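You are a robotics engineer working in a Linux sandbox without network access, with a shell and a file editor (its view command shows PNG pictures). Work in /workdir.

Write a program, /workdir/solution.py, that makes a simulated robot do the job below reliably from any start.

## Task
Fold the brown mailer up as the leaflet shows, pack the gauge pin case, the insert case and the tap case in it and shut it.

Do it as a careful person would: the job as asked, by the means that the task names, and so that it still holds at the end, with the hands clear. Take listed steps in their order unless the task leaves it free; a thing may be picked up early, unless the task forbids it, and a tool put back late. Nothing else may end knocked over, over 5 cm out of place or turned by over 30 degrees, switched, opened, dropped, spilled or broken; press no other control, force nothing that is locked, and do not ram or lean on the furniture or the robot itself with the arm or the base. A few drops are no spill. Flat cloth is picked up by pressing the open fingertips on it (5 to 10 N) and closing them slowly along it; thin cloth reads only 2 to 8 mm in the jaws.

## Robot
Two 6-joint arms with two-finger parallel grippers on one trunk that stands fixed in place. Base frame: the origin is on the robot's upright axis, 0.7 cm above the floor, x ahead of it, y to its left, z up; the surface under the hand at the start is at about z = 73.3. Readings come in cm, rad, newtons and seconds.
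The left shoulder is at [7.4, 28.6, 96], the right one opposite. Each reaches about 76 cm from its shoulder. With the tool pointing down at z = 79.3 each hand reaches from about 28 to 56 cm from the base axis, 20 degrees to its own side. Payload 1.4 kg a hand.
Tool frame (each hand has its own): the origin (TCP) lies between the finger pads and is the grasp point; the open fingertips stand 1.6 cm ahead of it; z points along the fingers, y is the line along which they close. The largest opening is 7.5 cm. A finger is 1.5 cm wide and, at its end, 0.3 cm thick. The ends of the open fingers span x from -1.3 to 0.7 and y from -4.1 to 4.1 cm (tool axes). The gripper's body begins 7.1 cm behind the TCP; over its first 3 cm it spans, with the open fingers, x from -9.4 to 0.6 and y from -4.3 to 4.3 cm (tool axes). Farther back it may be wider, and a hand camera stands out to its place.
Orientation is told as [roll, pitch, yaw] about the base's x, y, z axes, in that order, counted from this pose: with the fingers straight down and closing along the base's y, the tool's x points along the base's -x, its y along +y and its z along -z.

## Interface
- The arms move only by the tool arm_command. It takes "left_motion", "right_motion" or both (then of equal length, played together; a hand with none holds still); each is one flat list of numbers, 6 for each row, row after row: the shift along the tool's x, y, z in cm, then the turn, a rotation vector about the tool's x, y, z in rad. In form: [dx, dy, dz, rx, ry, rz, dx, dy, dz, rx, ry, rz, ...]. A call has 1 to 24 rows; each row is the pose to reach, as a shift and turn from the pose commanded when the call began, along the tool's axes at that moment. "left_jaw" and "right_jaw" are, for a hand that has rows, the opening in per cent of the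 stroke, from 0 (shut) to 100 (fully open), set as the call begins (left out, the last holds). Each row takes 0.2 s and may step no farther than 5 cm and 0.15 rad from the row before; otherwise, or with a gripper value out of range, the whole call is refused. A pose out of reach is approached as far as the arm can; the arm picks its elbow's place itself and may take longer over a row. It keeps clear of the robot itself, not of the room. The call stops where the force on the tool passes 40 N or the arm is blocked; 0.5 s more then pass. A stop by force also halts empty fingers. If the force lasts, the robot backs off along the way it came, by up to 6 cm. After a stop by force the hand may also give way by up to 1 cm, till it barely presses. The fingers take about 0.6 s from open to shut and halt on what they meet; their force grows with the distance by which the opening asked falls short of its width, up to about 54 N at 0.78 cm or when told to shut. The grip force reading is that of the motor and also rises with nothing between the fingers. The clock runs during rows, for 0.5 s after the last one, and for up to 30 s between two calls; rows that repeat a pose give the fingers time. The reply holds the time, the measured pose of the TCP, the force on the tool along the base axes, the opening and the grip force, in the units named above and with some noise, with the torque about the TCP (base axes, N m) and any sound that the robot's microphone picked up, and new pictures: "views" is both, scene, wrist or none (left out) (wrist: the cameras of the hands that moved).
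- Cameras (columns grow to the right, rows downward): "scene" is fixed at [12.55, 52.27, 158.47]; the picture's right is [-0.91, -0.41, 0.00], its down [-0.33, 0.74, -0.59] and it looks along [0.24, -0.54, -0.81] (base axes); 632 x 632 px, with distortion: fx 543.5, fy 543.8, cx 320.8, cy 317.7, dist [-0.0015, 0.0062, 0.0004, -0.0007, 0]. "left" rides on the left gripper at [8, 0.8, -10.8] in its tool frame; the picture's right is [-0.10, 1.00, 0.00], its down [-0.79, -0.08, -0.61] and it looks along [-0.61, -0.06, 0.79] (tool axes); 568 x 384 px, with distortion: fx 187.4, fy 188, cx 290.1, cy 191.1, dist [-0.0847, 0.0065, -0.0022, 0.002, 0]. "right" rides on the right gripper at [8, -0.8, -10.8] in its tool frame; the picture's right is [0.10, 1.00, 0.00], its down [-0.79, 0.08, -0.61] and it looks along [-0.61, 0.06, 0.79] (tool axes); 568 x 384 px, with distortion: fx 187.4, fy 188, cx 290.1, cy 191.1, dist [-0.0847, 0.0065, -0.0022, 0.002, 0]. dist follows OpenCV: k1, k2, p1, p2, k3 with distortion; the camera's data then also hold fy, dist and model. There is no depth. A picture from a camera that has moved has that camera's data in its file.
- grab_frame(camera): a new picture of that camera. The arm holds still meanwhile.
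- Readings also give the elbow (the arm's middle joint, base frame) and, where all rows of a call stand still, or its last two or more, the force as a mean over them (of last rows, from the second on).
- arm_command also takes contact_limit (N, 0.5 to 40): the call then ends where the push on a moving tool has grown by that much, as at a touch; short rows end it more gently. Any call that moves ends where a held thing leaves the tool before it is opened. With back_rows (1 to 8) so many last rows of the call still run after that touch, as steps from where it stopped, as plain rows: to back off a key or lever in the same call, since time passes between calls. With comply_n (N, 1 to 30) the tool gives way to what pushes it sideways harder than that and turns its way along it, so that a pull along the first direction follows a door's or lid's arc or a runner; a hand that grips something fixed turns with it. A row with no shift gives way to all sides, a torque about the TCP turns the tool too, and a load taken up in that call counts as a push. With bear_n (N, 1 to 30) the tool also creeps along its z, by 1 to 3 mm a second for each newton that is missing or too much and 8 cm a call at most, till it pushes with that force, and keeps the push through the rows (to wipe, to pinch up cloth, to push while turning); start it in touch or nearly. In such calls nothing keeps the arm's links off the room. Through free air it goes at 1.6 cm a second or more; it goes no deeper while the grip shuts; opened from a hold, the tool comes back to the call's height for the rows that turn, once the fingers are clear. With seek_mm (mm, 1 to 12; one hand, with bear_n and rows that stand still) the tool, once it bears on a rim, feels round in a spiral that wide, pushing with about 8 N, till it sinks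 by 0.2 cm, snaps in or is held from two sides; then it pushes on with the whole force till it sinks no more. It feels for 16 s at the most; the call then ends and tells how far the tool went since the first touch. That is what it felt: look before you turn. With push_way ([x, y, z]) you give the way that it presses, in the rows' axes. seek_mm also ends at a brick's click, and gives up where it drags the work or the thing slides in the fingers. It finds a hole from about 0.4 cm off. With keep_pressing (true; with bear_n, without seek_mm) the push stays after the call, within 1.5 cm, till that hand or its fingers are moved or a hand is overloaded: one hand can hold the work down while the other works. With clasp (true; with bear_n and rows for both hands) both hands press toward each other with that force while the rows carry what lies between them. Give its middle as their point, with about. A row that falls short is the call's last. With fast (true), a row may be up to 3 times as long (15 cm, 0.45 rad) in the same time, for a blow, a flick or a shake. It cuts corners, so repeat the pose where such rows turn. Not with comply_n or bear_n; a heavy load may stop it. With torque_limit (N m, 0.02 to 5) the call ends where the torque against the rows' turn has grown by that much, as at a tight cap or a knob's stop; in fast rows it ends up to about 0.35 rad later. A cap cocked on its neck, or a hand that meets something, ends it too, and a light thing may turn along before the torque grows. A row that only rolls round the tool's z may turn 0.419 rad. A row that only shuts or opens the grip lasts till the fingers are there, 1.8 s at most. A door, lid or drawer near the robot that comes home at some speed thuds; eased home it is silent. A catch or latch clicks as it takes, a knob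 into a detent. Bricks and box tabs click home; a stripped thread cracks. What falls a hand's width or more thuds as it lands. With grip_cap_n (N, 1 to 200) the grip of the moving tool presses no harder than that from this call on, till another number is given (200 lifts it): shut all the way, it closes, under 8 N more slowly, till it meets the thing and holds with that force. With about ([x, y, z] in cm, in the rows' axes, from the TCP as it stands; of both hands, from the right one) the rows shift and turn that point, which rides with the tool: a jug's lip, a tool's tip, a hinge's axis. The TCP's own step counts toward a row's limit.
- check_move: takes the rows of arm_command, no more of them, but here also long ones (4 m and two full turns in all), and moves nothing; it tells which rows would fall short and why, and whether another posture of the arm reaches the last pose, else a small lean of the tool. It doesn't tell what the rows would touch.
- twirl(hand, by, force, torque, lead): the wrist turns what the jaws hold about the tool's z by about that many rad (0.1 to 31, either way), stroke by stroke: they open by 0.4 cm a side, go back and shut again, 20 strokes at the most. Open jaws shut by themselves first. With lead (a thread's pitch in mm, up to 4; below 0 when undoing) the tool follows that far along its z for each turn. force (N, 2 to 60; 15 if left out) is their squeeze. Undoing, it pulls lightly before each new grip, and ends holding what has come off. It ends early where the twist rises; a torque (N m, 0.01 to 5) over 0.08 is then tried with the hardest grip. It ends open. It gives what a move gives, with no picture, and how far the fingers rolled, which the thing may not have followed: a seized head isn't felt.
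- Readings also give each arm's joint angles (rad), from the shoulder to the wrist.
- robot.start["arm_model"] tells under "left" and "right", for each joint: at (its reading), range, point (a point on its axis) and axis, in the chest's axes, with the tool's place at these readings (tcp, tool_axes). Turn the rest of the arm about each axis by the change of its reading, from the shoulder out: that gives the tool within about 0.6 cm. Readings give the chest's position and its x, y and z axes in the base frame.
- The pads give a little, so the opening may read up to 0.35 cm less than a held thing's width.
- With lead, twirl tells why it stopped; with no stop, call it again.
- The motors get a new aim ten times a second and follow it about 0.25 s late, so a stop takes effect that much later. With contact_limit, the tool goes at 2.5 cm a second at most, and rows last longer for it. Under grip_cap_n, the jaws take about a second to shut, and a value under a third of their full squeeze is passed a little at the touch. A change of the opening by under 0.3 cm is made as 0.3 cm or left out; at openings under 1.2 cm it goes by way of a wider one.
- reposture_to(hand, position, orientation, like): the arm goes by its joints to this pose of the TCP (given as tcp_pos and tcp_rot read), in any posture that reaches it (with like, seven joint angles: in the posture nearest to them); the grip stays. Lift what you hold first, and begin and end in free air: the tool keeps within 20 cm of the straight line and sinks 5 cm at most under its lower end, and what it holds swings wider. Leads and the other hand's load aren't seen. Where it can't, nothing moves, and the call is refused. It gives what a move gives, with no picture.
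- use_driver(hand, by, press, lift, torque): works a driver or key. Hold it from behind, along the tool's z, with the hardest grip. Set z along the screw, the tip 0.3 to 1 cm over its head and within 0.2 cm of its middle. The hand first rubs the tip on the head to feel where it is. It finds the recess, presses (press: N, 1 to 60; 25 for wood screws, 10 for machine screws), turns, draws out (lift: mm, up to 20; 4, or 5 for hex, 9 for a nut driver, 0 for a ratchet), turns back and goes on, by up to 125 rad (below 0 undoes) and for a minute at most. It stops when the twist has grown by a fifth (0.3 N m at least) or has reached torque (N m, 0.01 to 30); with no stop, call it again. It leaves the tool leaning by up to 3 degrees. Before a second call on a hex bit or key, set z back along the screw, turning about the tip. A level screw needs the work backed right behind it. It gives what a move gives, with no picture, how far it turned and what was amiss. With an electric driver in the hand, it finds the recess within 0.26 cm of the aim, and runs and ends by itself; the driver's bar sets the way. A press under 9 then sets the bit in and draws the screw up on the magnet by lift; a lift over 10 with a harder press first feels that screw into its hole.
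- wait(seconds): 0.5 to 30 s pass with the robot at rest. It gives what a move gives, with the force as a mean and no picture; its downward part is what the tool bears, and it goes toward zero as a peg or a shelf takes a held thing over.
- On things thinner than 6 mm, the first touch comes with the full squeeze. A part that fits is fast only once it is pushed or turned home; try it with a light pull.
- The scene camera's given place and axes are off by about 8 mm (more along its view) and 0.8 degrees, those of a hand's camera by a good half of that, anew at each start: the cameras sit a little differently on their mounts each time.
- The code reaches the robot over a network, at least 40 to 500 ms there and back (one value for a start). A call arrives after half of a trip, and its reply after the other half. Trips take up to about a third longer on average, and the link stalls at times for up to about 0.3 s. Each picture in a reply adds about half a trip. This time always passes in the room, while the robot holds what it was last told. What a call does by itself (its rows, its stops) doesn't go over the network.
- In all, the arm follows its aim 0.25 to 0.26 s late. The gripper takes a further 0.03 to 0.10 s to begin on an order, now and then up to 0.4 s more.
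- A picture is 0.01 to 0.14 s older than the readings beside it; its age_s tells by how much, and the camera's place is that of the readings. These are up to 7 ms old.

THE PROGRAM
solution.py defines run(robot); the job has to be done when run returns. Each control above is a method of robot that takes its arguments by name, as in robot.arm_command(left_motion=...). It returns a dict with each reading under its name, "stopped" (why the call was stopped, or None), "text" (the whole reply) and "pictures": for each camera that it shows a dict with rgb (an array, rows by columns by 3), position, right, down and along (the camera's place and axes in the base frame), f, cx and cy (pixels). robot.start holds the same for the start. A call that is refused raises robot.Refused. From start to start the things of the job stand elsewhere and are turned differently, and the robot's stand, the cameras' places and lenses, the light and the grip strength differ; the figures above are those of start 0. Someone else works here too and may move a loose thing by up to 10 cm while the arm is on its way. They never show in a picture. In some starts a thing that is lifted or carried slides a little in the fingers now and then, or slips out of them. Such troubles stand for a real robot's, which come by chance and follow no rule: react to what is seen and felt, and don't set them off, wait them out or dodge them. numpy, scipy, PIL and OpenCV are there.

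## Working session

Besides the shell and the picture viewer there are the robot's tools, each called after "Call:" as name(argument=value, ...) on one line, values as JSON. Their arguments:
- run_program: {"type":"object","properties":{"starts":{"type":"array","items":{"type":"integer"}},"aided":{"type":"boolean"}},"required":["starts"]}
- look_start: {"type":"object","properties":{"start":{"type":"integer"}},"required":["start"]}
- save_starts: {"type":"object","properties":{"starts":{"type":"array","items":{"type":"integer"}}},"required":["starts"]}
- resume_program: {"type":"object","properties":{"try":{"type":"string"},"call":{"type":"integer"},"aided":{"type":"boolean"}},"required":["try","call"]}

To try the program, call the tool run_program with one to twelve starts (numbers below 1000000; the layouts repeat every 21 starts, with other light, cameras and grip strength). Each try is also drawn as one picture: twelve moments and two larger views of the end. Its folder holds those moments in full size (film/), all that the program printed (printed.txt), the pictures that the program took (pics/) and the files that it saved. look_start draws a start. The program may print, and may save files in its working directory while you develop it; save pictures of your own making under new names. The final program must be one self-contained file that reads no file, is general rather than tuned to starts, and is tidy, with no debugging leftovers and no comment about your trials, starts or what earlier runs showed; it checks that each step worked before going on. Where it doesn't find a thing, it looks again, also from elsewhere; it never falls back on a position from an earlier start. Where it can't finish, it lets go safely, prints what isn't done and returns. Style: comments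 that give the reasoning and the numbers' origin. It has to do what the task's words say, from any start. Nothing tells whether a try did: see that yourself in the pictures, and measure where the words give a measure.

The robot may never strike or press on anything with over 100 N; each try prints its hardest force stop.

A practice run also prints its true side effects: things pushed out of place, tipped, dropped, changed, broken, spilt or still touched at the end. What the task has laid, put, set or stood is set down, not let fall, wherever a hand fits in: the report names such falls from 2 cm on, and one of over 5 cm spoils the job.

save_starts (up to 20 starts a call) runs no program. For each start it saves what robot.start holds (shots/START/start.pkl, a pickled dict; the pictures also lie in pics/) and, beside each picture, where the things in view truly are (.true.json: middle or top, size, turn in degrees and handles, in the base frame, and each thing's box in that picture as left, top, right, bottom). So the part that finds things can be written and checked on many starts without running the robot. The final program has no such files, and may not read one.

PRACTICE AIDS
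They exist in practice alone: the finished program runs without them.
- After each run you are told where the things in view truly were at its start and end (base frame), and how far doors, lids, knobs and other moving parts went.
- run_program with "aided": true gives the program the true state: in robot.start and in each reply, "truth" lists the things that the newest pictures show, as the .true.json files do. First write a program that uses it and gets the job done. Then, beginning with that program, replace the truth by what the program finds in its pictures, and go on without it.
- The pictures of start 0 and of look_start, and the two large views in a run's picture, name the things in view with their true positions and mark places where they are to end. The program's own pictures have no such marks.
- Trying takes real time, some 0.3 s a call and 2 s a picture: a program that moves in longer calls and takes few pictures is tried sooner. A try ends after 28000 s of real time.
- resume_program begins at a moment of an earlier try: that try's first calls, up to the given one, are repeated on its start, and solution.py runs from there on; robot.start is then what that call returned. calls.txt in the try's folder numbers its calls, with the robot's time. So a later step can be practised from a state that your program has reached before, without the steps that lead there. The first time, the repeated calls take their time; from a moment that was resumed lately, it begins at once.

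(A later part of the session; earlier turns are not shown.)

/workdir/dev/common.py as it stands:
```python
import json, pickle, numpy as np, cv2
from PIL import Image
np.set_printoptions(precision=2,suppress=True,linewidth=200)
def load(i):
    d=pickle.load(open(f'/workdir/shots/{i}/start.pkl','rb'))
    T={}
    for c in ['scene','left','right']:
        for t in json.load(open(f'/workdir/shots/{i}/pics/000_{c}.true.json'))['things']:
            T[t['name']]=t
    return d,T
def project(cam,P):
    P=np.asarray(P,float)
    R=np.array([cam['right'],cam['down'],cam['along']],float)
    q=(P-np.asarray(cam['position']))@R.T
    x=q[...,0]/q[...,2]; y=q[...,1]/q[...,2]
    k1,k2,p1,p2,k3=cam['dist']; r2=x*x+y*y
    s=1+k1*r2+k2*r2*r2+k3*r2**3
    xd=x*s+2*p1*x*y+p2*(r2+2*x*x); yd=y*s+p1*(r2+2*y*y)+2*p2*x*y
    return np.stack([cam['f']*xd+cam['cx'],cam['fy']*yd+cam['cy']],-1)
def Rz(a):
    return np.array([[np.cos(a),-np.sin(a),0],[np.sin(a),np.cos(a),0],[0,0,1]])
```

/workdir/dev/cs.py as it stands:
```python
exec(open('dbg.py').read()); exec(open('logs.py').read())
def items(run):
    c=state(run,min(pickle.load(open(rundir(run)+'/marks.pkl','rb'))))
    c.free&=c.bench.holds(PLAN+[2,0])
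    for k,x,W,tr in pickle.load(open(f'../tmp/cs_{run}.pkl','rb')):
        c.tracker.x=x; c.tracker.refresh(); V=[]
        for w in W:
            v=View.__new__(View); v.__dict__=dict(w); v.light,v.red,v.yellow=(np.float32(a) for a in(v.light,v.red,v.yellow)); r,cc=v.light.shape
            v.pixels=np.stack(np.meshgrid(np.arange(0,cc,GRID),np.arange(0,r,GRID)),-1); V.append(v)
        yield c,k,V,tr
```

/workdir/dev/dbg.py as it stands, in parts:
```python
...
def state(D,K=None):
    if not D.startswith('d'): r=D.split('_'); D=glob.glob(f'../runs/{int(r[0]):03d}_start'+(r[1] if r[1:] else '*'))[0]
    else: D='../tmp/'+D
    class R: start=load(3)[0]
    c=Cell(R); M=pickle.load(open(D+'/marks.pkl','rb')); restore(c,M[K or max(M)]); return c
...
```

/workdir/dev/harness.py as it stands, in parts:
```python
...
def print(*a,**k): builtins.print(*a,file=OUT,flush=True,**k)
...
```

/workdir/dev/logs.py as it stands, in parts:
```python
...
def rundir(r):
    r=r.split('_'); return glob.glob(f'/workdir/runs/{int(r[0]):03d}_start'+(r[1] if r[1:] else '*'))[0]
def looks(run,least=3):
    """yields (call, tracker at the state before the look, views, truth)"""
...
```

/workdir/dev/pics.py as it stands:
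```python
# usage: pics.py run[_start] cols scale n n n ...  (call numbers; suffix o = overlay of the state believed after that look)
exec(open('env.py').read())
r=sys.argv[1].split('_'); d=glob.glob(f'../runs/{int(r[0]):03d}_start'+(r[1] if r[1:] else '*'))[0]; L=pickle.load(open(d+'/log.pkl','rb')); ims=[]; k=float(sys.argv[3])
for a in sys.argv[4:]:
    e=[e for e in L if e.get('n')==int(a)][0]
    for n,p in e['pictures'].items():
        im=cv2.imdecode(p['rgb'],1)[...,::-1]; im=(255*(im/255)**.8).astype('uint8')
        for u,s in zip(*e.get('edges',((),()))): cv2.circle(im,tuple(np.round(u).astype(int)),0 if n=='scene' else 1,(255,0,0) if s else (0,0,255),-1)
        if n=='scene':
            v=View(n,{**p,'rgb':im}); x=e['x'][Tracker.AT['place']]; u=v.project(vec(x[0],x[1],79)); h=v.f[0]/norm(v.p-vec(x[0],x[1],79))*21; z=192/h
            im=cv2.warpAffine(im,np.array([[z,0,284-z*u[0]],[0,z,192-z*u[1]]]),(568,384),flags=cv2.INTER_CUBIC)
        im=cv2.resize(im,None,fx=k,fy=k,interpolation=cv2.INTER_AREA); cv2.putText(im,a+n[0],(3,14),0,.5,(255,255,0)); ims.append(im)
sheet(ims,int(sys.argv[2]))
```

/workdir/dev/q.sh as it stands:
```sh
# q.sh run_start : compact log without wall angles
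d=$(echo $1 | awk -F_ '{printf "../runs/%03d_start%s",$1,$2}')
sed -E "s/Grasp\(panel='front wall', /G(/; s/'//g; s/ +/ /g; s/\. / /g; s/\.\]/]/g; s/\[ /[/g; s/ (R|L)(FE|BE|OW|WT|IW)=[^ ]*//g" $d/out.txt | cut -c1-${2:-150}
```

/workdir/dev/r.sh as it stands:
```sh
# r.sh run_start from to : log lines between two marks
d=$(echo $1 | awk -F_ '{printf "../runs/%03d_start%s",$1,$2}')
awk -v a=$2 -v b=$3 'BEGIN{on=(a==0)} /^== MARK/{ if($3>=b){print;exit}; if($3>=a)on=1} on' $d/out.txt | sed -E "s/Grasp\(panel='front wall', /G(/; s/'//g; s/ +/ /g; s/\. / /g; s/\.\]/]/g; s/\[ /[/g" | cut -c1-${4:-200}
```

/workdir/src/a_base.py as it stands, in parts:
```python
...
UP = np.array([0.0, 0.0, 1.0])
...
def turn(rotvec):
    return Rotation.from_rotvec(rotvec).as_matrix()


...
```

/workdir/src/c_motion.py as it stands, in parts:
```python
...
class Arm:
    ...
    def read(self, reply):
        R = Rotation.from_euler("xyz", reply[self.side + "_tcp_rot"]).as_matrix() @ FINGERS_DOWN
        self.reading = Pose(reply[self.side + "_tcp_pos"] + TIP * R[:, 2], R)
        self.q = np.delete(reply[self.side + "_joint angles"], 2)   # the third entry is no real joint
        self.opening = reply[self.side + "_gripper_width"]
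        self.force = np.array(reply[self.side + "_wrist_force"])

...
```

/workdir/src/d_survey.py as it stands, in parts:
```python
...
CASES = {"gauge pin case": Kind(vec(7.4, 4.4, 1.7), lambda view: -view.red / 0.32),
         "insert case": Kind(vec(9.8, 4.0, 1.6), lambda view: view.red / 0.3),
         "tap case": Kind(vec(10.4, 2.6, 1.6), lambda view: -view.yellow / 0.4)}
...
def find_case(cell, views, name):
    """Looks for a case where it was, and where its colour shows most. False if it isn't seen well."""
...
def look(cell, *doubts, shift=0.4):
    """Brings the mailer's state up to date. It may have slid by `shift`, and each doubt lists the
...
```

```bash
cd /workdir/dev && cat cst.py; cat harness.py; cat xs.py; cat mk.py
```

```text
exec(open('cs.py').read())
from multiprocessing import Pool
def one(run):
    out=[]; rng=np.random.default_rng(1)
    for c,k,V,tr in items(run):
        for n,(p,y,fresh) in tr.items():
            box=in_box(c.mailer,p); near=len(V)==1 and norm(V[0].p-p)<27 and norm(V[0].project(p)-V[0].centre)<170
            kind='box'+str(len(V)) if box else 'near' if near else 'far'
            if kind=='box1' or kind=='far' and len(V)==1 and V[0].p[2]<c.bench.z+23.5: continue
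            for moved in (0,1):
                c.inside={}; c.cases={n:Case(p+unit(rng.normal(0,1,3)*[1,1,0])*(0.6,3 if box else 9)[moved],y)}
                ok=find_case(c,V,n); d=(c.cases[n].p-p)@turn(y*UP)
                out.append((kind,moved,run,k,n[:3],ok,round(d[0],1),round(d[1],1),round(np.degrees(wrap(2*(c.cases[n].yaw-y))/2)),round(c.cmatch,2)))
    return out
if __name__=='__main__':
    R=sum(Pool(2).map(one,[f[10:-4] for f in sorted(glob.glob('../tmp/cs_*.pkl')) if '053_10' not in f]),[])
    for kind,tol in(('near',1.6),('box3',1.0),('far',2.8)):
      for moved in(0,1):
        S=[r for r in R if r[:2]==(kind,moved)]; bad=[r for r in S if r[5] and(np.hypot(r[6],r[7])>tol or abs(r[8])>(25 if kind=='far' else 10))]
        print(kind,moved,len(S),'missed',sum(not r[5] for r in S),'wrong',len(bad),'match',np.percentile([r[9] for r in S if r[5]],[0,10,50]),*[' '.join(map(str,r[2:5]+r[6:]))+';' for r in bad[:14*(kind=='far')]])

import pickle,builtins,base64,traceback,zlib,time
np.set_printoptions(precision=2,suppress=True,linewidth=200)
OUT=open('out.txt','w')
def print(*a,**k): builtins.print(*a,file=OUT,flush=True,**k)
def short(n): return ''.join(w[0] for w in n.split()).upper() if n!='lid' else 'LID'
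class Spy:
    def __init__(s,r): s.r=r; s.start=r.start; s.Refused=r.Refused; s.log=[dict(r.start)]; s.n=globals().get('CALL',0); s.cell=None; s.marks={}; s.T={}; s.eat(r.start)
    def eat(s,d):
        for t in d.get('truth') or []: s.T[t['name'].replace('brown mailer ','')]=dict(t,n=s.n)
    def __getattr__(s,name):
        def f(**k):
            d=getattr(s.r,name)(**k); s.n+=1; s.eat(d); e=dict(d); e['n']=s.n; e['k']=k; e['told']={h:tuple(a.told[:2]) for h,a in s.cell.arms.items()}
            if name=='grab_frame': e={**{a:b for a,b in s.cell.reply.items() if a!='pictures'},**e}; e['x']=s.cell.tracker.x.copy(); e['P']=s.cell.tracker.P.astype(float)
            e['pictures']={n:{**p,'rgb':cv2.imencode('.jpg',p['rgb'][...,::-1],[1,96,cv2.IMWRITE_JPEG_SAMPLING_FACTOR,cv2.IMWRITE_JPEG_SAMPLING_FACTOR_444])[1]} for n,p in (d.get('pictures') or {}).items()}
            s.log.append(e)
            odd=[l for l in d['text'].split('\n') if l and not l.startswith(('left_','right_','left j','right j','time','chest','stop','gripper_'))]
            if name=='arm_command' and (odd or d['stopped']): print('  !!',s.n,d['stopped'],*[o[:200] for o in odd])
            return d
        return f
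import sys,types
sys.modules['solmod']=types.ModuleType('solmod'); Case.__module__='solmod'; sys.modules['solmod'].Case=Case
def mark(c,name):
    r,rep=c.robot,c.reply; r.marks[r.n]=zlib.compress(pickle.dumps(dict(arms={h:{k:(tuple(v) if isinstance(v,Pose) else v) for k,v in a.__dict__.items()} for h,a in c.arms.items()},
        tr={k:v for k,v in c.tracker.__dict__.items() if k not in('mailer','bench')},bench=c.bench.__dict__,cell={k:v for k,v in c.__dict__.items() if k not in('robot','reply','arms','tracker','bench')})))
    print('== MARK',r.n,name,'t',rep['time_s'],'cpu',round(time.process_time()))
def restore(c,blob):
    S=pickle.loads(zlib.decompress(blob))
    for h,a in S['arms'].items(): c.arms[h].__dict__.update({k:(Pose(*v) if isinstance(v,tuple) else v) for k,v in a.items()})
    c.tracker.__dict__.update(S['tr']); c.bench.__dict__.update(S['bench']); c.__dict__.update(S['cell']); c.tracker.refresh()
def tell(c,tag=''):
    T=c.robot.T; m=T.get('brown mailer',{}); M=c.mailer
    print('  >>',c.robot.n,tag,M.p.round(1),round(np.degrees(M.place[2])),'|',*m.get('centre',[]),m.get('yaw'),m.get('tilt'),' '.join(f"{short(n)}={M.angles[n]:.0f}/{T.get(n,{}).get('now',np.nan):.0f}"+('?' if T.get(n,{}).get('n',-9)<c.robot.n-3 else '') for n in CREASES if abs(T.get(n,{}).get('now',0))>=3 or abs(M.angles[n])>=3))
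def hand(c,h,tag=''):
    M=c.mailer; p=c.pose(h); g=c.arms[h].goal
    print('   ',c.robot.n,h[0],tag,'at',((p.p-M.p)@M.R).round(1),'err',((p.p-g.p)@M.R).round(1),np.degrees(turn_of(p.R@g.R.T)@M.R).round(0),'F',(c.arms[h].force@M.R).round(0),'T',(np.array(c.reply[h+'_torque'])@M.R*100).round(0),'w',c.arms[h].opening)
def tellcase(c,n):
    t=c.robot.T.get(n,{}); k=c.cases[n]; M=c.mailer; m=c.robot.T.get('brown mailer',{})
    loc=lambda p,o,y:((np.array(p)-o)@turn(np.radians(y)*UP)).round(1)
    print('  cs',c.robot.n,n[:5],f'{getattr(c,"cmatch",0):.2f}',k.p[:2].round(1),round(np.degrees(k.yaw))%180,'|',t.get('centre'),t.get('yaw',0)%180,t.get('tilt'),*([loc(k.p,M.p,np.degrees(M.place[2])),loc(t['centre'],m['centre'],m['yaw'])] if t and m and in_box(M,k.p) else []))
def snap(c,tag='',*cams):
    if globals().get('SNAP'): c.views(*(cams or ['scene'])); tell(c,tag)
def run(robot):
    global CELL
    spy=Spy(robot); CELL=c=spy.cell=Cell(spy)
    if 'STATE' in globals(): restore(c,base64.b64decode(STATE)); c.take(robot.start)
    try: main(c); mark(c,'end')
    except Exception: print(*[l for l in traceback.format_exc().split("\n") if l.strip()[:1] not in "~^"][-7:],sep="\n")
    finally: pickle.dump(spy.log,open('log.pkl','wb')); pickle.dump(spy.marks,open('marks.pkl','wb'))
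_fit=Tracker.fit
def _spyfit(t,views,*a,**k):
    r=_fit(t,views,*a,**k)
    for v in views:
        if hasattr(v,'entry'): e=visible_edges(t.mailer,v); v.entry['edges']=(e.uv.astype(np.float32),e.silhouette)
    return r
Tracker.fit=_spyfit
_views=Cell.views
def _spyviews(c,*a):
    V=_views(c,*a)
    for v,e in zip(V,c.robot.log[-len(V):]): v.entry=e
    return V
Cell.views=_spyviews

def tellin(c,tag=''):
    T=c.robot.T; m=T['brown mailer']
    print('  in',c.robot.n,tag,*[f"{n[:3]} {((np.array(T[n]['centre'])-m['centre'])@turn(np.radians(m['yaw'])*UP))[:2].round(1)} {(T[n]['yaw']-m['yaw']+45)%180-45:.0f}"+'?'*(T[n]['n']<c.robot.n-3)+(f" ({c.inside[n].p[:2].round(1)} {(np.degrees(c.inside[n].yaw)+45)%180-45:.0f})" if n in c.inside else '') for n in CASES if n in T])
def main(c):
    S=list(job()); first=0
    if 'STATE' in globals():
        first=c.stage if hasattr(c,'stage3') else c.stage+4+(c.stage>0); c.surveyed=True
    c.stage3=1
    for k,step in list(enumerate(S))[first:globals().get('LAST',99)]:
        if k: c.stage=k
        if not carry_out(c,step): print('GAVE UP',step.what); break
    else: print('DONE')
    clear_hands(c)

SNAP=1
ATTEMPTS=1
# usage: mk.py exp.py [run call]  -> solution.py = src + harness + exp (+ state of that mark)
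import sys,glob,pickle,base64
s=''.join(open(f).read() for f in sorted(glob.glob('../src/[a-y]_*.py')))+open('harness.py').read()
if len(sys.argv)>2:
    r=sys.argv[2].split('_'); d=glob.glob(f'../runs/{int(r[0]):03d}_start'+(r[1] if r[1:] else '*'))[0]
    s+=f"CALL={sys.argv[3]}\nSTATE={base64.b64encode(pickle.load(open(d+'/marks.pkl','rb'))[int(sys.argv[3])])}\n"
open('../solution.py','w').write(s+open(sys.argv[1]).read())
```

```bash
cd /workdir/dev && sh r.sh 59_18 660 690 170 | head -30; sh r.sh 59_18 807 938 150 | grep -v ' r at\| l at' | head -30;  sh r.sh 59_18 830 850 150 | grep  ' r at\| l at'
```

```text
== MARK 683 pack the tap case t 1202.4 cpu 53
 carry left {slant: 75, along: -4, camera: -1} [36 8 -100.01] goal [36 8 -100.01]
 697 l carried at [-9.2 -17.3 3.6] err [0.5 0.5 0.2] [1 -0 -1] F [2 6 -3] T [-0 -8 -14] w 0.25
 >> 703 carried 0.86 [35.9 7.3 74.5] -101 | 35.3 7.4 74.5 -100.0 0 FW=90/90 BW=89/90 RFE=84/90 RBE=90/90? ROW=88/90? RWT=86/86 RIW=93/94 LFE=86/90? LBE=88/90? LOW=89/90 L
 wing left {side: left, lean: 42}
 720 l top at [-5.2 3.8 12.2] err [0.1 -0.5 0.1] [-1 -0 -1] F [-2 -3 13] T [25 20 -19] w 0.2
 >> 727 0.78 [35.5 6.7 74.5] -98 | 35.1 7.1 74.5 -96.0 0 FW=90/90 BW=89/89 RFE=84/90? RBE=90/90? ROW=88/90? RWT=86/86 RIW=93/94 LFE=86/90 LBE=88/90? LOW=89/90 LWT=86/86 L
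== MARK 727 fold the left lid wing t 1292.4 cpu 55
== MARK 807 fold the tuck flap t 1453.7 cpu 59
 nudge {side: left, slant: 35, camera: -1}
 lid right {lean: -20, camera: -1, firm: 3.5}
 !! 841 stopped in row 15 (right hand): the held thing left the tool; the commanded pose is now the measured one
 >> 852 0.82 [38.8 -11 74.4] -98 | 39.1 -10.5 74.5 -96.0 0 FW=90/89 BW=89/90 LID=75/74 TF=104/100 RFE=83/90? RBE=90/90? ROW=88/90 RWT=86/86 RIW=94/94 
== MARK 852 shut the lid t 1555.2 cpu 61
 >> 855 recovered 0.83 [38.8 -11 74.4] -98 | 39.1 -10.5 74.5 -96.0 0 FW=90/89 BW=89/90 LID=75/74 TF=100/100 RFE=83/90? RBE=90/90? ROW=88/90 RWT=86/86 
 lid right {lean: 0, camera: 1, firm: 4.0}
 >> 881 0.69 [36.4 -10.4 74.4] -92 | 36.6 -9.8 74.5 -91.0 0 FW=90/89 BW=89/91 LID=79/74 TF=100/101 RFE=83/90? RBE=90/90? ROW=88/90 RWT=86/86 RIW=94/94
== MARK 881 shut the lid t 1620.3 cpu 63
 >> 884 recovered 0.69 [36.4 -10.4 74.4] -92 | 36.6 -9.8 74.5 -91.0 0 FW=90/89 BW=89/91? LID=77/74 TF=109/101 RFE=83/90? RBE=90/90? ROW=88/90 RWT=86/8
 lid right {lean: 20, camera: 1, firm: 4.5}
 >> 910 0.80 [38.5 -10.1 74.4] -94 | 38.7 -9.5 74.5 -92.0 0 FW=90/90 BW=89/90 LID=75/78 TF=104/99 RFE=83/90 RBE=90/90? ROW=88/90 RWT=86/86 RIW=94/94 R
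== MARK 910 shut the lid t 1687.1 cpu 65
 >> 913 recovered 0.83 [38.5 -10.1 74.4] -94 | 38.7 -9.5 74.5 -92.0 0 FW=90/90 BW=89/90 LID=78/78 TF=106/99 RFE=83/90? RBE=90/90? ROW=88/90 RWT=86/86 
 lid right {lean: 20, camera: 1, firm: 5.0}
 >> 938 0.68 [37.4 -9.8 74.4] -102 | 37.5 -9.3 74.5 -101.0 0 FW=90/89 BW=89/91 LID=91/92 TF=88/88 RFE=83/90 RBE=90/90? ROW=89/90 RWT=86/86 RIW=94/94 R
== MARK 938 shut the lid t 1753.2 cpu 67
```

```bash
cd /workdir/dev && cat r.sh; sh r.sh 59_18 627 684 190 | head -30; sh r.sh 59_18 807 852 250 | sed 's/FW=.*LID/LID/; s/ [RL][FBOWI][EWT]=[^ ]*//g' | head -24; python3 pics.py 59_18 3 0.7 669 670 671 672 673 680 681 682 683
```

```text
# r.sh run_start from to : log lines between two marks
d=$(echo $1 | awk -F_ '{printf "../runs/%03d_start%s",$1,$2}')
awk -v a=$2 -v b=$3 'BEGIN{on=(a==0)} /^== MARK/{ if($3>=b){print;exit}; if($3>=a)on=1} on' $d/out.txt | sed -E "s/Grasp\(panel='front wall', /G(/; s/'//g; s/ +/ /g; s/\. / /g; s/\.\]/]/g; s/\[ /[/g" | cut -c1-${4:-200}
== MARK 627 pack the insert case t 1107.7 cpu 50
 carry left {slant: 75, along: -4, camera: -1} [42 -4 -120.01] goal [42 -4 -120.01]
 641 l carried at [-6.6 -1.4 3.6] err [0.3 0.1 0.2] [0 -1 1] F [-5 -6 1] T [-1 -10 19] w 0.25
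 >> 647 carried 0.86 [42 -4.4 74.5] -120 | 41.9 -3.8 74.5 -118.0 0 FW=90/90 BW=89/90 RFE=84/90 RBE=90/90? ROW=88/90? RWT=86/86 RIW=93/94 LFE=86/90? LBE=88/90 LOW=89/90 LWT=86/86 LIW=94/94 LL
 pack {name: tap case, slant: 10, side: right, yaw: 0}
 pick tap case right {slant: 10, flip: 3.141592653589793, tilt: 0, room: 2.6}
 cs 651 tap c 0.69 [33.9 -36.6] 166 | [35.1, -35.9, 75.1] 167.0 0
 657 r gripped 17.2 at [32.2 8.9 0.2] err [0.1 -0 -0.1] [-0 -0 -0] F [0 -0 2] T [-7 4 1] w 2.56
 slid -1.2189161730727065
 676 r down at [-3.3 -1.6 2.3] err [-1.1 0.3 1.7] [1 2 -0] F [-5 1 9] T [12 -15 -9] w 2.56
 cs 683 tap c 0.36 [42.8 0.6] 58 | [41.7, 0.4, 75.9] 61.0 90 [-4.9 -1.8 0.1] [-3.6 -2.1 1.4]
== MARK 683 pack the tap case t 1202.4 cpu 53
 carry left {slant: 75, along: -4, camera: -1} [36 8 -100.01] goal [36 8 -100.01]
 697 l carried at [-9.2 -17.3 3.6] err [0.5 0.5 0.2] [1 -0 -1] F [2 6 -3] T [-0 -8 -14] w 0.25
 >> 703 carried 0.86 [35.9 7.3 74.5] -101 | 35.3 7.4 74.5 -100.0 0 FW=90/90 BW=89/90 RFE=84/90 RBE=90/90? ROW=88/90? RWT=86/86 RIW=93/94 LFE=86/90? LBE=88/90? LOW=89/90 LWT=86/86 LIW=94/94 L
 wing left {side: left, lean: 42}
 720 l top at [-5.2 3.8 12.2] err [0.1 -0.5 0.1] [-1 -0 -1] F [-2 -3 13] T [25 20 -19] w 0.2
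 >> 727 0.78 [35.5 6.7 74.5] -98 | 35.1 7.1 74.5 -96.0 0 FW=90/90 BW=89/89 RFE=84/90? RBE=90/90? ROW=88/90? RWT=86/86 RIW=93/94 LFE=86/90 LBE=88/90? LOW=89/90 LWT=86/86 LIW=94/94 LLW=89/90
== MARK 727 fold the left lid wing t 1292.4 cpu 55
== MARK 807 fold the tuck flap t 1453.7 cpu 59
 nudge {side: left, slant: 35, camera: -1}
 lid right {lean: -20, camera: -1, firm: 3.5}
 835 r at [-0.1 6 18 ] err [-0.1 -0.1 0.2] [0 0 0] F [-0 -0 3] T [-8 -7 -6] w 6.04
 836 r at [-0 3.4 16.8] err [-0.1 -0.2 0.1] [-0 0 0] F [0 9 1] T [-3 8 7] w 5.74
 837 r at [0.1 1.2 15.2] err [0 -0.3 0 ] [-0 -0 0] F [1 6 2] T [-6 -3 5] w 5.44
 838 r at [0.1 0.3 13.8] err [0 0.4 0.5] [1 0 0] F [-1 6 4] T [-4 -2 8] w 5.06
 839 r at [0.1 0.2 12.5] err [0 0.4 0.1] [1 -0 0] F [1 0 7] T [-2 -9 4] w 4.49
 840 r at [0.1 -1.4 10.8] err [0 -0.2 0.1] [-0 -0 -0] F [-1 6 1] T [-15 6 6] w 3.89
 !! 841 stopped in row 15 (right hand): the held thing left the tool; the commanded pose is now the measured one
 842 r at [-0.3 -2.8 7.3] err [-0.4 -0.1 0.6] [1 2 1] F [4 -2 12] T [-23 -12 3] w 3.83
 843 r at [-0.2 -2.7 7.4] err [-0.3 0.5 0.7] [2 1 0] F [1 -3 7] T [13 -7 0] w 4.07
 844 r at [-0.3 -2.6 7.5] err [-0.4 1.2 0.8] [2 1 -0] F [2 -5 9] T [24 -9 -4] w 4.88
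 845 r at [-0.3 -2.9 7.4] err [-0.3 1.4 1.2] [4 2 0] F [2 -3 20] T [43 -11 -16] w 5.77
 >> 852 0.82 [38.8 -11 74.4] -98 | 39.1 -10.5 74.5 -96.0 0 LID=75/74 TF=104/100 RLW=91/92 LLW=90/93
== MARK 852 shut the lid t 1555.2 cpu 61
```

View /workdir/tmp/a.png

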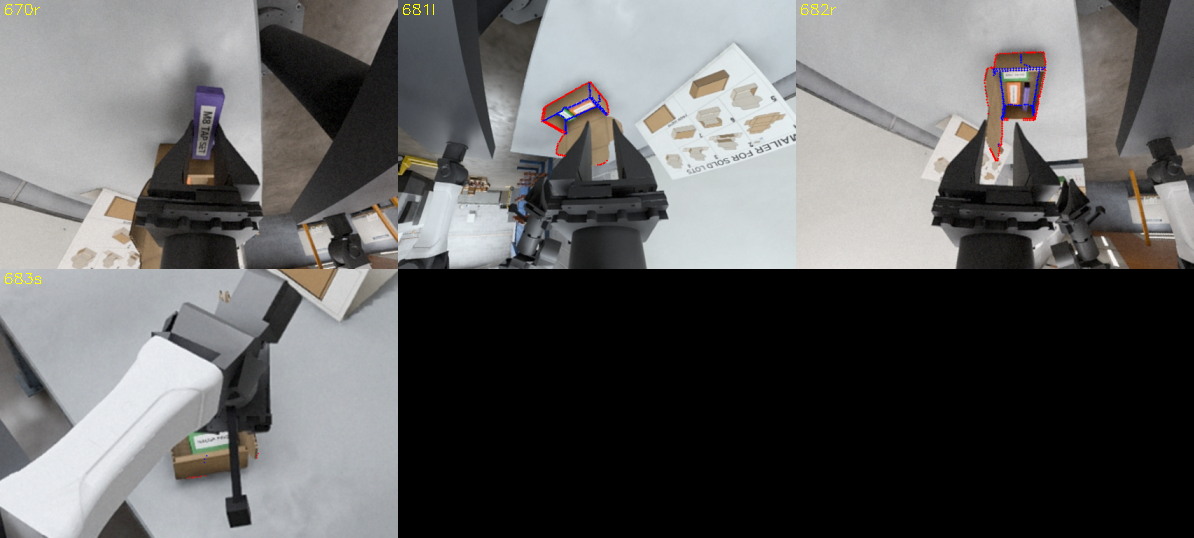

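```bash
cd /workdir/dev && for r in 59_19 59_8 59_10 59_15 59_1; do echo "## $r"; sh q.sh $r 170 | awk '/right side wall/{f=1} /left lid wing/{f=0} f&&/^ pack/{sub(/ pack .name: /,"");gsub(/slant: |side: |yaw: | case| pin/,"");printf "\n%s",$0} f&&/^ slid/{printf " slid %.1f",$2} f&&/down at/{sub(/down at .* err/,"err");sub(/ T .*/,"");printf "%s",$0; d=1} f&&d&&/^ cs/{n=split($0,a,"\\["); printf " m%s est[%s true[%s",$(4+($4=="c")),a[n-1],a[n]; d=0}'; echo; done; grep -n "def arm_beads" -B28 -A16 ../src/a_base.py
```

```text
## 59_19

gauge, 40, right, -90} slid 0.0 609 r err [-0.3 0.2 0.3] [0 0 0] F [-1 0 3] m0.55 est[5.3 -0 0.2]  true[5.1 0 1 ]
insert, 38, left, 180} slid -0.6 665 l err [0.3 0.3 0.6] [1 -1 -0] F [-4 -5 2] m0.48 est[-2.9 1.8 0.2]  true[-1.7 2.1 0.9]
tap, 38, right, 0} slid -1.3 716 r err [-1.3 0.4 1.1] [1 2 0] F [-2 0 3] m0.69 est[-4.5 -1.7 0.1]  true[-3.7 -1.6 0.9]
## 59_8

gauge, 33, right, -90} slid -1.2 578 r err [-0.7 0.1 0.4] [0 1 0] F [-3 -1 6] m0.59 est[5.1 1.1 0.2]  true[4.8 1.1 1 ]
insert, 10, left, 180} slid 0.7 635 l err [-0.2 -0.1 -0.2] [0 0 -0] F [-5 -4 1] m0.64 est[-2.6 1.8 0.2]  true[-2.6 1.9 1 ]
tap, 25, right, 0} slid -1.4 684 r err [-0.5 -0 0.3] [0 1 0] F [-6 2 4] m0.54 est[-3.1 -2.1 0.2]  true[-2.9 -2.1 1 ]
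## 59_10

gauge, 33, right, -90} slid -0.6 562 r err [-1 -0.1 0.5] [0 2 1] F [-4 -0 5] m0.41 est[5.1 0.5 0.1]  true[4.7 0.1 1 ]
insert, 10, left, 180} slid 1.7 611 l err [0 0.1 0 ] [1 -0 0] F [-0 -0 2] m0.69 est[34.3 37.1] 14 |  true[36.0, 36.5, 74.3] 14.0 0
insert, 10, left, 180} slid 1.5 641 l err [0.1 0.2 0.1] [0 -0 0] F [1 0 2] m0.69 est[34.2 36.9] 14 |  true[35.9, 36.3, 74.3] 13.0 0
insert, 25, left, 180} slid 0.2 672 l err [0 -0.1 0.2] [-0 0 -0] F [-5 -4 3] m0.53 est[-2.6 1.9 0.1]  true[-2.4 1.8 0.9]
tap, 10, right, 0} slid 0.0 731 r err [-0.9 0.1 1.4] [1 2 0] F [-6 2 9] m0.40 est[-3.2 -1.7 0.1]  true[-2.8 -1.7 0.9]
## 59_15

gauge, 33, right, -90} slid -0.6 562 r err [-0.1 0 0.2] [0 0 -0] F [-2 0 2] m0.69 est[5.5 0.6 0.2]  true[5.3 0.6 1 ]
insert, 25, left, 180} 615 l err [-0.1 0.1 0.1] [0 -0 0] F [1 0 3] m0.69 est[31.7 36 ] 14 |  true[33.4, 34.7, 73.8] 10.0 0
insert, 10, left, 180} slid 0.3 646 l err [0.2 -0 0.2] [0 -0 -0] F [-2 -2 2] m0.51 est[-2.2 2 0.1]  true[-1.8 2.1 1 ]
tap, 10, right, 0} slid 0.2 701 r err [-0.2 0.1 0.2] [0 0 -0] F [-9 3 4] m0.67 est[-2.5 -1.9 0.2]  true[-2.4 -1.9 1 ]
## 59_1

gauge, 33, right, -90}
gauge, 33, right, -90} slid -0.5 546 r err [-1 0.3 0.7] [2 1 0] F [-5 -1 4] m0.53 est[5.4 0.9 0.2]  true[5.1 0.9 1 ]
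insert, 10, left, 180} slid -0.1 593 l err [0.2 -0 0.2] [-0 -0 0] F [-5 -3 1] m0.57 est[-2.3 2 0.2]  true[-2 1.9 1 ]
tap, 38, right, 180} slid -0.8 652 r err [-0.2 -0.1 0.1] [-0 0 -0] F [-5 -1 3] m0.54 est[-2.4 -1.7 0.1]  true[-2.2 -2 1 ]
134-
135-def jacobian(side, q):
136-    """The tip's shift (cm) and turn for one rad of each joint, 6 x 6."""
137-    c = chain(side, q)
138-    return np.r_[np.cross(c.axes, c.p - c.points).T, c.axes.T]
139-
140-
141-def beads(a, b, count, radius):
142-    """A row of spheres (x, y, z, r) from a to b."""
143-    centres = np.linspace(a, b, count, axis=-2)
144-    return np.concatenate([centres, np.full(centres.shape[:-1] + (1,), radius)], -1)
145-
146-
147-# Spheres that fill the hand, in the tip's axes, sized from the robot's description and its
148-# pictures. A finger is a flat triangle: straight on the camera's side, with a heel opposite.
149-FINGER = np.vstack([beads((0.4, 0.15, -0.15), (-0.4, 0.15, -0.15), 2, 0.15),
150-                    beads((0.35, 0.25, -1.3), (-1.5, 0.25, -1.3), 3, 0.25),
151-                    beads((0.25, 0.35, -2.6), (-2.7, 0.35, -2.6), 3, 0.35),
152-                    beads((0, 0.65, -4.3), (-4.4, 0.65, -4.3), 4, 0.65),
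153-                    beads((-0.5, 1.1, -7), (-8.3, 1.1, -7), 5, 1.2)])
154-PALM = np.vstack([beads((-0.5, y, -9.6), (-8.3, y, -9.6), 4, 1.5) for y in (-3.2, 0, 3.2)]
155-                 + [beads((-4.4, 0, -12.5), (-4.4, 0, -19), 3, 3.3), [(-8.3, 0, -12, 1.6)],
156-                    beads((0, 0, -13.9), (6, 0, -13.5), 4, 1.0), [(8.7, 0, -13.3, 2.2)]])
157-TIP_BEADS = 2 * np.count_nonzero(FINGER[:, 2] > -2)
158-FINGER_BEADS = 2 * len(FINGER)
159-HAND_BEADS = FINGER_BEADS + len(PALM)
160-
161-
162:def arm_beads(side, q, opening, *load):
163-    """Spheres that fill the fingers from the tips on, the rest of the hand and the arm, in that order."""
164-    c = chain(side, q)
165-    finger = FINGER + [0, opening / 2, 0, 0]
166-    local = np.vstack([np.hstack([finger, finger * [1, -1, 1, 1]]).reshape(-1, 4), PALM, *load])
167-    centres = local[:, :3] @ np.swapaxes(c.R, -1, -2) + c.p[..., None, :]
168-    hand = np.concatenate([centres, 0 * centres[..., :1] + local[:, 3:]], -1)
169-    _, shoulder, elbow, knuckle, wrist, _ = np.moveaxis(c.points, -2, 0)
170-    motor = SIDE[side] * c.axes[..., 4, :]
171-    along = unit(knuckle - elbow)
172-    crank = elbow + 5.8 * np.cross(along, c.axes[..., 1, :]) + 1.4 * along
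173-    return np.concatenate([hand, beads(wrist + 3.5 * motor, wrist + 7 * motor, 2, 3.5),
174-                           beads(knuckle, knuckle, 1, 4.4), beads(knuckle, crank, 7, 3.5),
175-                           beads(crank, elbow, 2, 5.2), beads(elbow, (elbow + shoulder) / 2, 4, 3.5)], -2)
176-
177-
178-# ------------------------------------------------------------------ the mailer
```

```bash
cd /workdir/dev && cat cs.py mkcs.py env.py dbg.py; grep -n "def mailer_masks" -A22 ../src/b_vision.py; grep -n "    def aim" -A14 ../src/b_vision.py
```

```text
exec(open('dbg.py').read()); exec(open('logs.py').read())
def items(run):
    c=state(run,min(pickle.load(open(rundir(run)+'/marks.pkl','rb'))))
    c.free&=c.bench.holds(PLAN+[2,0])
    for k,x,W,tr in pickle.load(open(f'../tmp/cs_{run}.pkl','rb')):
        c.tracker.x=x; c.tracker.refresh(); V=[]
        for w in W:
            v=View.__new__(View); v.__dict__=dict(w); v.light,v.red,v.yellow=(np.float32(a) for a in(v.light,v.red,v.yellow)); r,cc=v.light.shape
            v.pixels=np.stack(np.meshgrid(np.arange(0,cc,GRID),np.arange(0,r,GRID)),-1); V.append(v)
        yield c,k,V,tr
# builds a test set of case sightings
exec(open('dbg.py').read()); exec(open('logs.py').read())
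import re
for d in sorted(glob.glob('../runs/'+sys.argv[1])):
    run=d[8:].replace('start',''); M=pickle.load(open(d+'/marks.pkl','rb')); c=state(run,min(M)); out=[]; txt=open(d+'/out.txt').read(); last=-99
    for k,t,V,T in looks(run,1):
        if k<min(M): continue
        m=T['brown mailer']
        if T.get('lid',{}).get('now',0)>20 or T.get('left lid wing',{}).get('now',0)>40 or m['tilt']>2: continue
        loc={n:(np.array(T[n]['centre'])-m['centre'])@turn(np.radians(m['yaw'])*UP) for n in CASES if n in T}
        boxed=any(abs(l[0])<9 and abs(l[1])<5 for l in loc.values()); rec=re.search(f'>> ({"|".join(map(str,range(k,k+8)))}) recovered',txt); cs=f'cs {k+len(V)-1} ' in txt
        if len(V)>1 and not(cs or (rec or boxed) and k>last+40): continue
        if len(V)==1 and V[0].name=='scene' or len(V)==2: continue
        if len(V)==3: t.reset(t.AT['place'],t.part('place'),vec(1,1,.08)); t.fit(V,WIDE[1:]); last=k
        off=t.mailer.p-m['centre']
        if norm(off)>2.2: continue
        tr={n:(t.mailer.point(l),np.radians(T[n]['yaw']-m['yaw'])+t.mailer.place[2],T[n]['n']>=k) for n,l in loc.items() if l[2]<1.5}
        for v in V: v.__dict__={a:b for a,b in v.__dict__.items() if a in('name','p','R','f','centre','dist','q','clear','light','red','yellow')}; v.light,v.red,v.yellow=(np.float16(a) for a in(v.light,v.red,v.yellow))
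        out.append((k,t.x.copy(),[v.__dict__ for v in V],tr))
    pickle.dump(out,open(f'../tmp/cs_{run}.pkl','wb')); print(run,len(out),end='; ')
import pickle,glob,sys,time,os
from PIL import Image
for f in sorted(glob.glob('/workdir/src/[a-y]_*.py')): exec(compile(open(f).read(),f,'exec'))
np.set_printoptions(precision=2,suppress=True,linewidth=200)
def rq(d,h): return np.delete(d[h+'_joint angles'],2)
def rpose(d,h):
    R=Rotation.from_euler('xyz',d[h+'_tcp_rot']).as_matrix()@np.diag([-1.,1,-1]); return Pose(d[h+'_tcp_pos']+TIP*R[:,2],R)
def mkviews(t,d):
    for h in SIDE: t.moved_to(h,rq(d,h))
    sp=np.vstack([arm_beads(h,rq(d,h)+t.offset(h),d[h+'_gripper_width']) for h in SIDE])
    return [t.view(n,p,sp) for n,p in d.get('pictures',{}).items()]
def overlay(m,v,mask=True):
    im=(255*(v.rgb/255)**.8).astype('uint8')
    if mask: im[::GRID,::GRID][v.clear<.5]=(0,160,255)
    e=visible_edges(m,v)
    for u,s in zip(e.uv,e.silhouette): cv2.circle(im,tuple(np.round(u).astype(int)),1,(255,0,0) if s else (0,0,255),-1)
    return im
def sheet(ims,cols,f='/workdir/tmp/a.png'):
    w=max(i.shape[1] for i in ims); rows=[ims[k:k+cols] for k in range(0,len(ims),cols)]
    W=Image.new('RGB',(w*cols,sum(max(i.shape[0] for i in r) for r in rows))); y=0
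    for r in rows:
        for k,i in enumerate(r): W.paste(Image.fromarray(i),(k*w,y))
        y+=max(i.shape[0] for i in r)
    W.save(f)
# exec'd: gives c restored from a dry or real run's mark: D=folder, K=mark
exec(open('env.py').read())
from common import load
_o=os.getcwd(); os.chdir('/workdir/tmp'); exec(open('/workdir/dev/harness.py').read()); os.chdir(_o); del print
def state(D,K=None):
    if not D.startswith('d'): r=D.split('_'); D=glob.glob(f'../runs/{int(r[0]):03d}_start'+(r[1] if r[1:] else '*'))[0]
    else: D='../tmp/'+D
    class R: start=load(3)[0]
    c=Cell(R); M=pickle.load(open(D+'/marks.pkl','rb')); restore(c,M[K or max(M)]); return c
def why(c,side,keys,first=FINGER_BEADS):
    q,room=joints_for(side,*stacked(keys))
    print(' room',room, 'ease',ease(c,side,*stacked(keys)))
    for sp,k,qq in zip(swept(side,keys),keys,q):
        s=sp[first:]; D=np.c_[k.mailer.distance(s[:,:3]),s[:,2]-c.bench.z]-s[:,3:]; i,j=np.unravel_index(D.argmin(),D.shape)
        print('  ',np.degrees(qq).round(),round(D.min(),1),i+first,(NAMES+['bench'])[j],'chest',chest_gap(sp).round(1),'leaf',gap_between(sp,c.obstacles['leaflet']).round(1),'other',gap_between(sp,c.beads(OTHER[side])).round(1))
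276:    def aim(self, view):
277-        """Puts a view's camera where it is believed to be. Returns the state's entries that move
278-        it, and for each the twist (turn, shift of the origin) that it gives the camera."""
279-        p, R = self.given[view.name]
280-        if view.name in SIDE:
281-            arm = chain(view.name, view.q + self.offset(view.name))
282-            error, pivot, M = self.part(view.name + "_mount"), arm.p, arm.R
283-            view.p = pivot + M @ turn(error[3:]) @ (p + error[:3])
284-        else:
285-            error, M = self.part("scene"), np.eye(3)
286-            view.p = pivot = p + error[:3]
287-        view.R = M @ turn(error[3:]) @ R
288-        twists = np.r_[np.c_[np.zeros((3, 3)), M.T], np.c_[M.T, np.cross(pivot, M.T)]]
289-        if view.name not in SIDE:
290-            return self.AT["scene"], twists
```

```bash
cd /workdir/dev && cat > late.py <<'EOF'
# late.py runs: how well the packed cases are found in the looks after packing
exec(open('dbg.py').read()); exec(open('logs.py').read())
import re
from multiprocessing import Pool
def one(run):
    d=rundir(run); M=pickle.load(open(d+'/marks.pkl','rb')); txt=open(d+'/out.txt').read(); out=['## '+run]
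    k0=int(re.findall(r'MARK (\d+) pack the tap',txt)[-1]); k1=int(re.findall(r'MARK (\d+) fold the tuck',txt)[-1]); c=state(run,k0); ins=dict(c.inside)
    for k,t,V,T in looks(run):
        if k<k0-3 or k0<k<k1-3 or T['lid']['now']>20: continue
        m=T['brown mailer']; c.tracker=t; c.bench=t.bench; c.views=lambda *a:V; c.inside=dict(ins); look(c,shift=2); s=f'{k} '
        for n in CASES:
            l=(np.array(T[n]['centre'])-m['centre'])@turn(np.radians(m['yaw'])*UP); ok=find_case(c,V,n)
            s+=f"{n[:3]} {c.cmatch:.2f} "+(f"{(c.inside[n].p-l)[:2].round(1)} {(np.degrees(c.inside[n].yaw)-T[n]['yaw']+m['yaw']+90)%180-90:.0f} | " if n in c.inside else 'OUT | ')
        out.append(s)
    return out
if __name__=='__main__':
    for o in Pool(2).map(one,sys.argv[1:]): print(*o,sep='\n')
EOF
python3 late.py 59_19 59_8 59_10 59_15 59_1 53_13 | sed 's/  */ /g'; grep -n "def mailer_masks" -A22 ../src/*.py | cut -d- -f3-
```

```text
## 59_19
722 gau 0.57 [0.1 0.1] -6 | ins 0.60 [-0.2 -0.1] 1 | tap 0.70 [-0.9 -0.2] 1 | 
870 gau 0.74 [-0. 0.] 0 | ins 0.61 [-1.8 0. ] -1 | tap 0.64 [-0.9 -0. ] 2 | 
879 gau 0.75 [-0.1 -0. ] 0 | ins 0.46 [-0.8 0.3] 1 | tap 0.79 [-0.6 0.1] -0 | 
893 gau 0.72 [-0.1 0. ] -3 | ins 0.40 [-0.7 0.5] -2 | tap 0.73 [-0.2 0.1] -1 | 
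901 gau 0.37 [ 1.5 -0.3] -4 | ins -0.00 [-1.7 -1.2] 4 | tap 0.04 [-0.8 -0.2] 1 | 
## 59_8
690 gau 0.51 [ 0.1 -0.5] -9 | ins 0.50 [-0.2 -0.2] 1 | tap 0.55 [-0.1 -0. ] 3 | 
845 gau 0.30 [ 1.5 -1.4] 86 | ins 0.43 [-0.3 0.1] -1 | tap 0.78 [-0. -0.1] 1 | 
853 gau 0.61 [0. 0.1] 2 | ins 0.47 [0.1 0.3] 1 | tap 0.73 [-0.5 -0.1] 0 | 
868 gau 0.69 [ 0.1 -0.2] 1 | ins 0.42 [-0.9 0.3] -2 | tap 0.75 [-0.3 -0. ] -3 | 
875 gau 0.26 [-1.1 -1.5] 83 | ins 0.00 [-0.9 -1.5] -1 | tap 0.20 [ 0.4 -0.3] -0 | 
## 59_10
737 gau 0.24 [0. 0.1] 4 | ins 0.30 [-0.2 -0.2] 3 | tap 0.39 [-0.4 -0.1] 1 | 
848 gau 0.67 [ 0.1 -0.1] -1 | ins 0.37 [-1.7 -0.2] -3 | tap 0.52 [ 0.1 -0. ] 0 | 
857 gau 0.32 [0.1 0.1] -2 | ins 0.53 [-0.2 -0. ] -1 | tap 0.58 [-0. 0.1] 2 | 
869 gau 0.22 [-1.3 1.4] 90 | ins 0.39 [-1.4 -0.1] -4 | tap 0.50 [0.1 0. ] 3 | 
876 gau 0.28 [ 0.3 -0.1] -5 | ins 0.27 [-1.8 0. ] -7 | tap 0.47 [-0.1 -0.1] -1 | 
## 59_15
707 gau 0.36 [ 0.8 -0.6] -25 | ins 0.53 [-0.3 -0.3] 2 | tap 0.66 [-0.1 -0.1] 1 | 
824 gau 0.27 [ 1.5 -1.7] 87 | ins 0.60 [-0.1 0.2] -2 | tap 0.75 [-0.1 -0.1] -1 | 
835 gau 0.43 [ 2.6 -1.9] 83 | ins 0.50 [-0.4 -0.2] 6 | tap 0.68 [-0.2 -0. ] 1 | 
## 59_1
657 gau 0.39 [0.7 0.5] -3 | ins 0.52 [-0. 0.4] -0 | tap 0.52 [-0.2 0.3] 2 | 
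797 gau 0.63 [ 0.1 -0.2] -3 | ins 0.51 [-1.8 0.2] 1 | tap 0.61 [-0.1 0.1] 1 | 
806 gau 0.42 [ 0. -0.1] -5 | ins 0.50 [-2.1 0. ] 2 | tap 0.63 [-0.3 0. ] 0 | 
## 53_13
695 gau 0.40 [ 0. -0.2] -6 | ins 0.38 [ 0. -0.3] -2 | tap 0.54 [ 0.1 -0.1] 1 | 
824 gau 0.31 [ 0.1 -0. ] -8 | ins 0.57 [ 0.1 -0.2] 2 | tap 0.73 [0.2 0.1] 0 | 
833 gau 0.41 [-0.5 0.1] -3 | ins 0.59 [-0.1 0.4] -1 | tap 0.67 [0.1 0.1] -1 | 
846 gau 0.43 [ 0. -0.] -11 | ins 0.55 [0.1 0.3] -0 | tap 0.64 [ 0.3 -0.1] 0 | 
853 gau 0.37 [ 0.5 -0.1] -7 | ins 0.15 [ 1.2 -0.4] -6 | tap 0.37 [ 0.1 -0. ] 1 | 
../src/d_survey.py:49:def mailer_masks(mailer, view, level):
    """Where a view shows the mailer, with a margin of a few pixels; and where it hides what lies at a level."""
    rays = view.rays(view.pixels)
    depth = card_hits(mailer, view.p, rays.reshape(-1, 3))[0].reshape(view.clear.shape)
    return [cv2.dilate(np.float32(depth < far), np.ones((3, 3))) for far in (np.inf, norm(view.on_level(rays, level) - view.p))]


def find_leaflet(cell, view):
    """The bench is smooth, so the leaflet is the largest patch of lines behind the blank."""
    lines = abs(cv2.GaussianBlur(view.light, (0, 0), 0.8) - cv2.GaussianBlur(view.light, (0, 0), 3)) > 0.025
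    plan = from_above(cell.tracker, [view], lambda _: cv2.blur(np.float32(lines), (5, 5))) > 0.25
    spots = np.dstack([PLAN, np.full(PLAN.shape[:2], cell.bench.z)])
    plan &= cell.bench.holds(PLAN) & (cell.bench.inward(PLAN) > 30) & (cell.mailer.distance(spots).min(-1) > 2)
    count, labels = cv2.connectedComponents(np.uint8(plan))
    sizes = np.bincount(labels[plan], minlength=count)
    sheet = np.zeros(plan.shape, np.uint8)
    if sizes.max() > 110:   # more than a case covers
        cv2.fillConvexPoly(sheet, cv2.convexHull(np.argwhere(labels == sizes.argmax())[:, ::-1]), 1)
    sheet = np.maximum.accumulate(sheet, 0)
    cell.free = cell.bench.holds(PLAN + [2, 0]) & (cv2.dilate(sheet, np.ones((3, 3))) == 0)
    rim = spots[(sheet > cv2.erode(sheet, np.ones((3, 3)))) & (PLAN.sum(-1) % 3 == 0) & (PLAN[..., 0] < 85)]
    # It leans back by some 30 degrees; the beads stand a little steeper than that.
    cell.obstacles["leaflet"] = beads(rim + [3, 0, 0], rim + [14, 0, 24], 6, 3.0).reshape(-1, 4)
```

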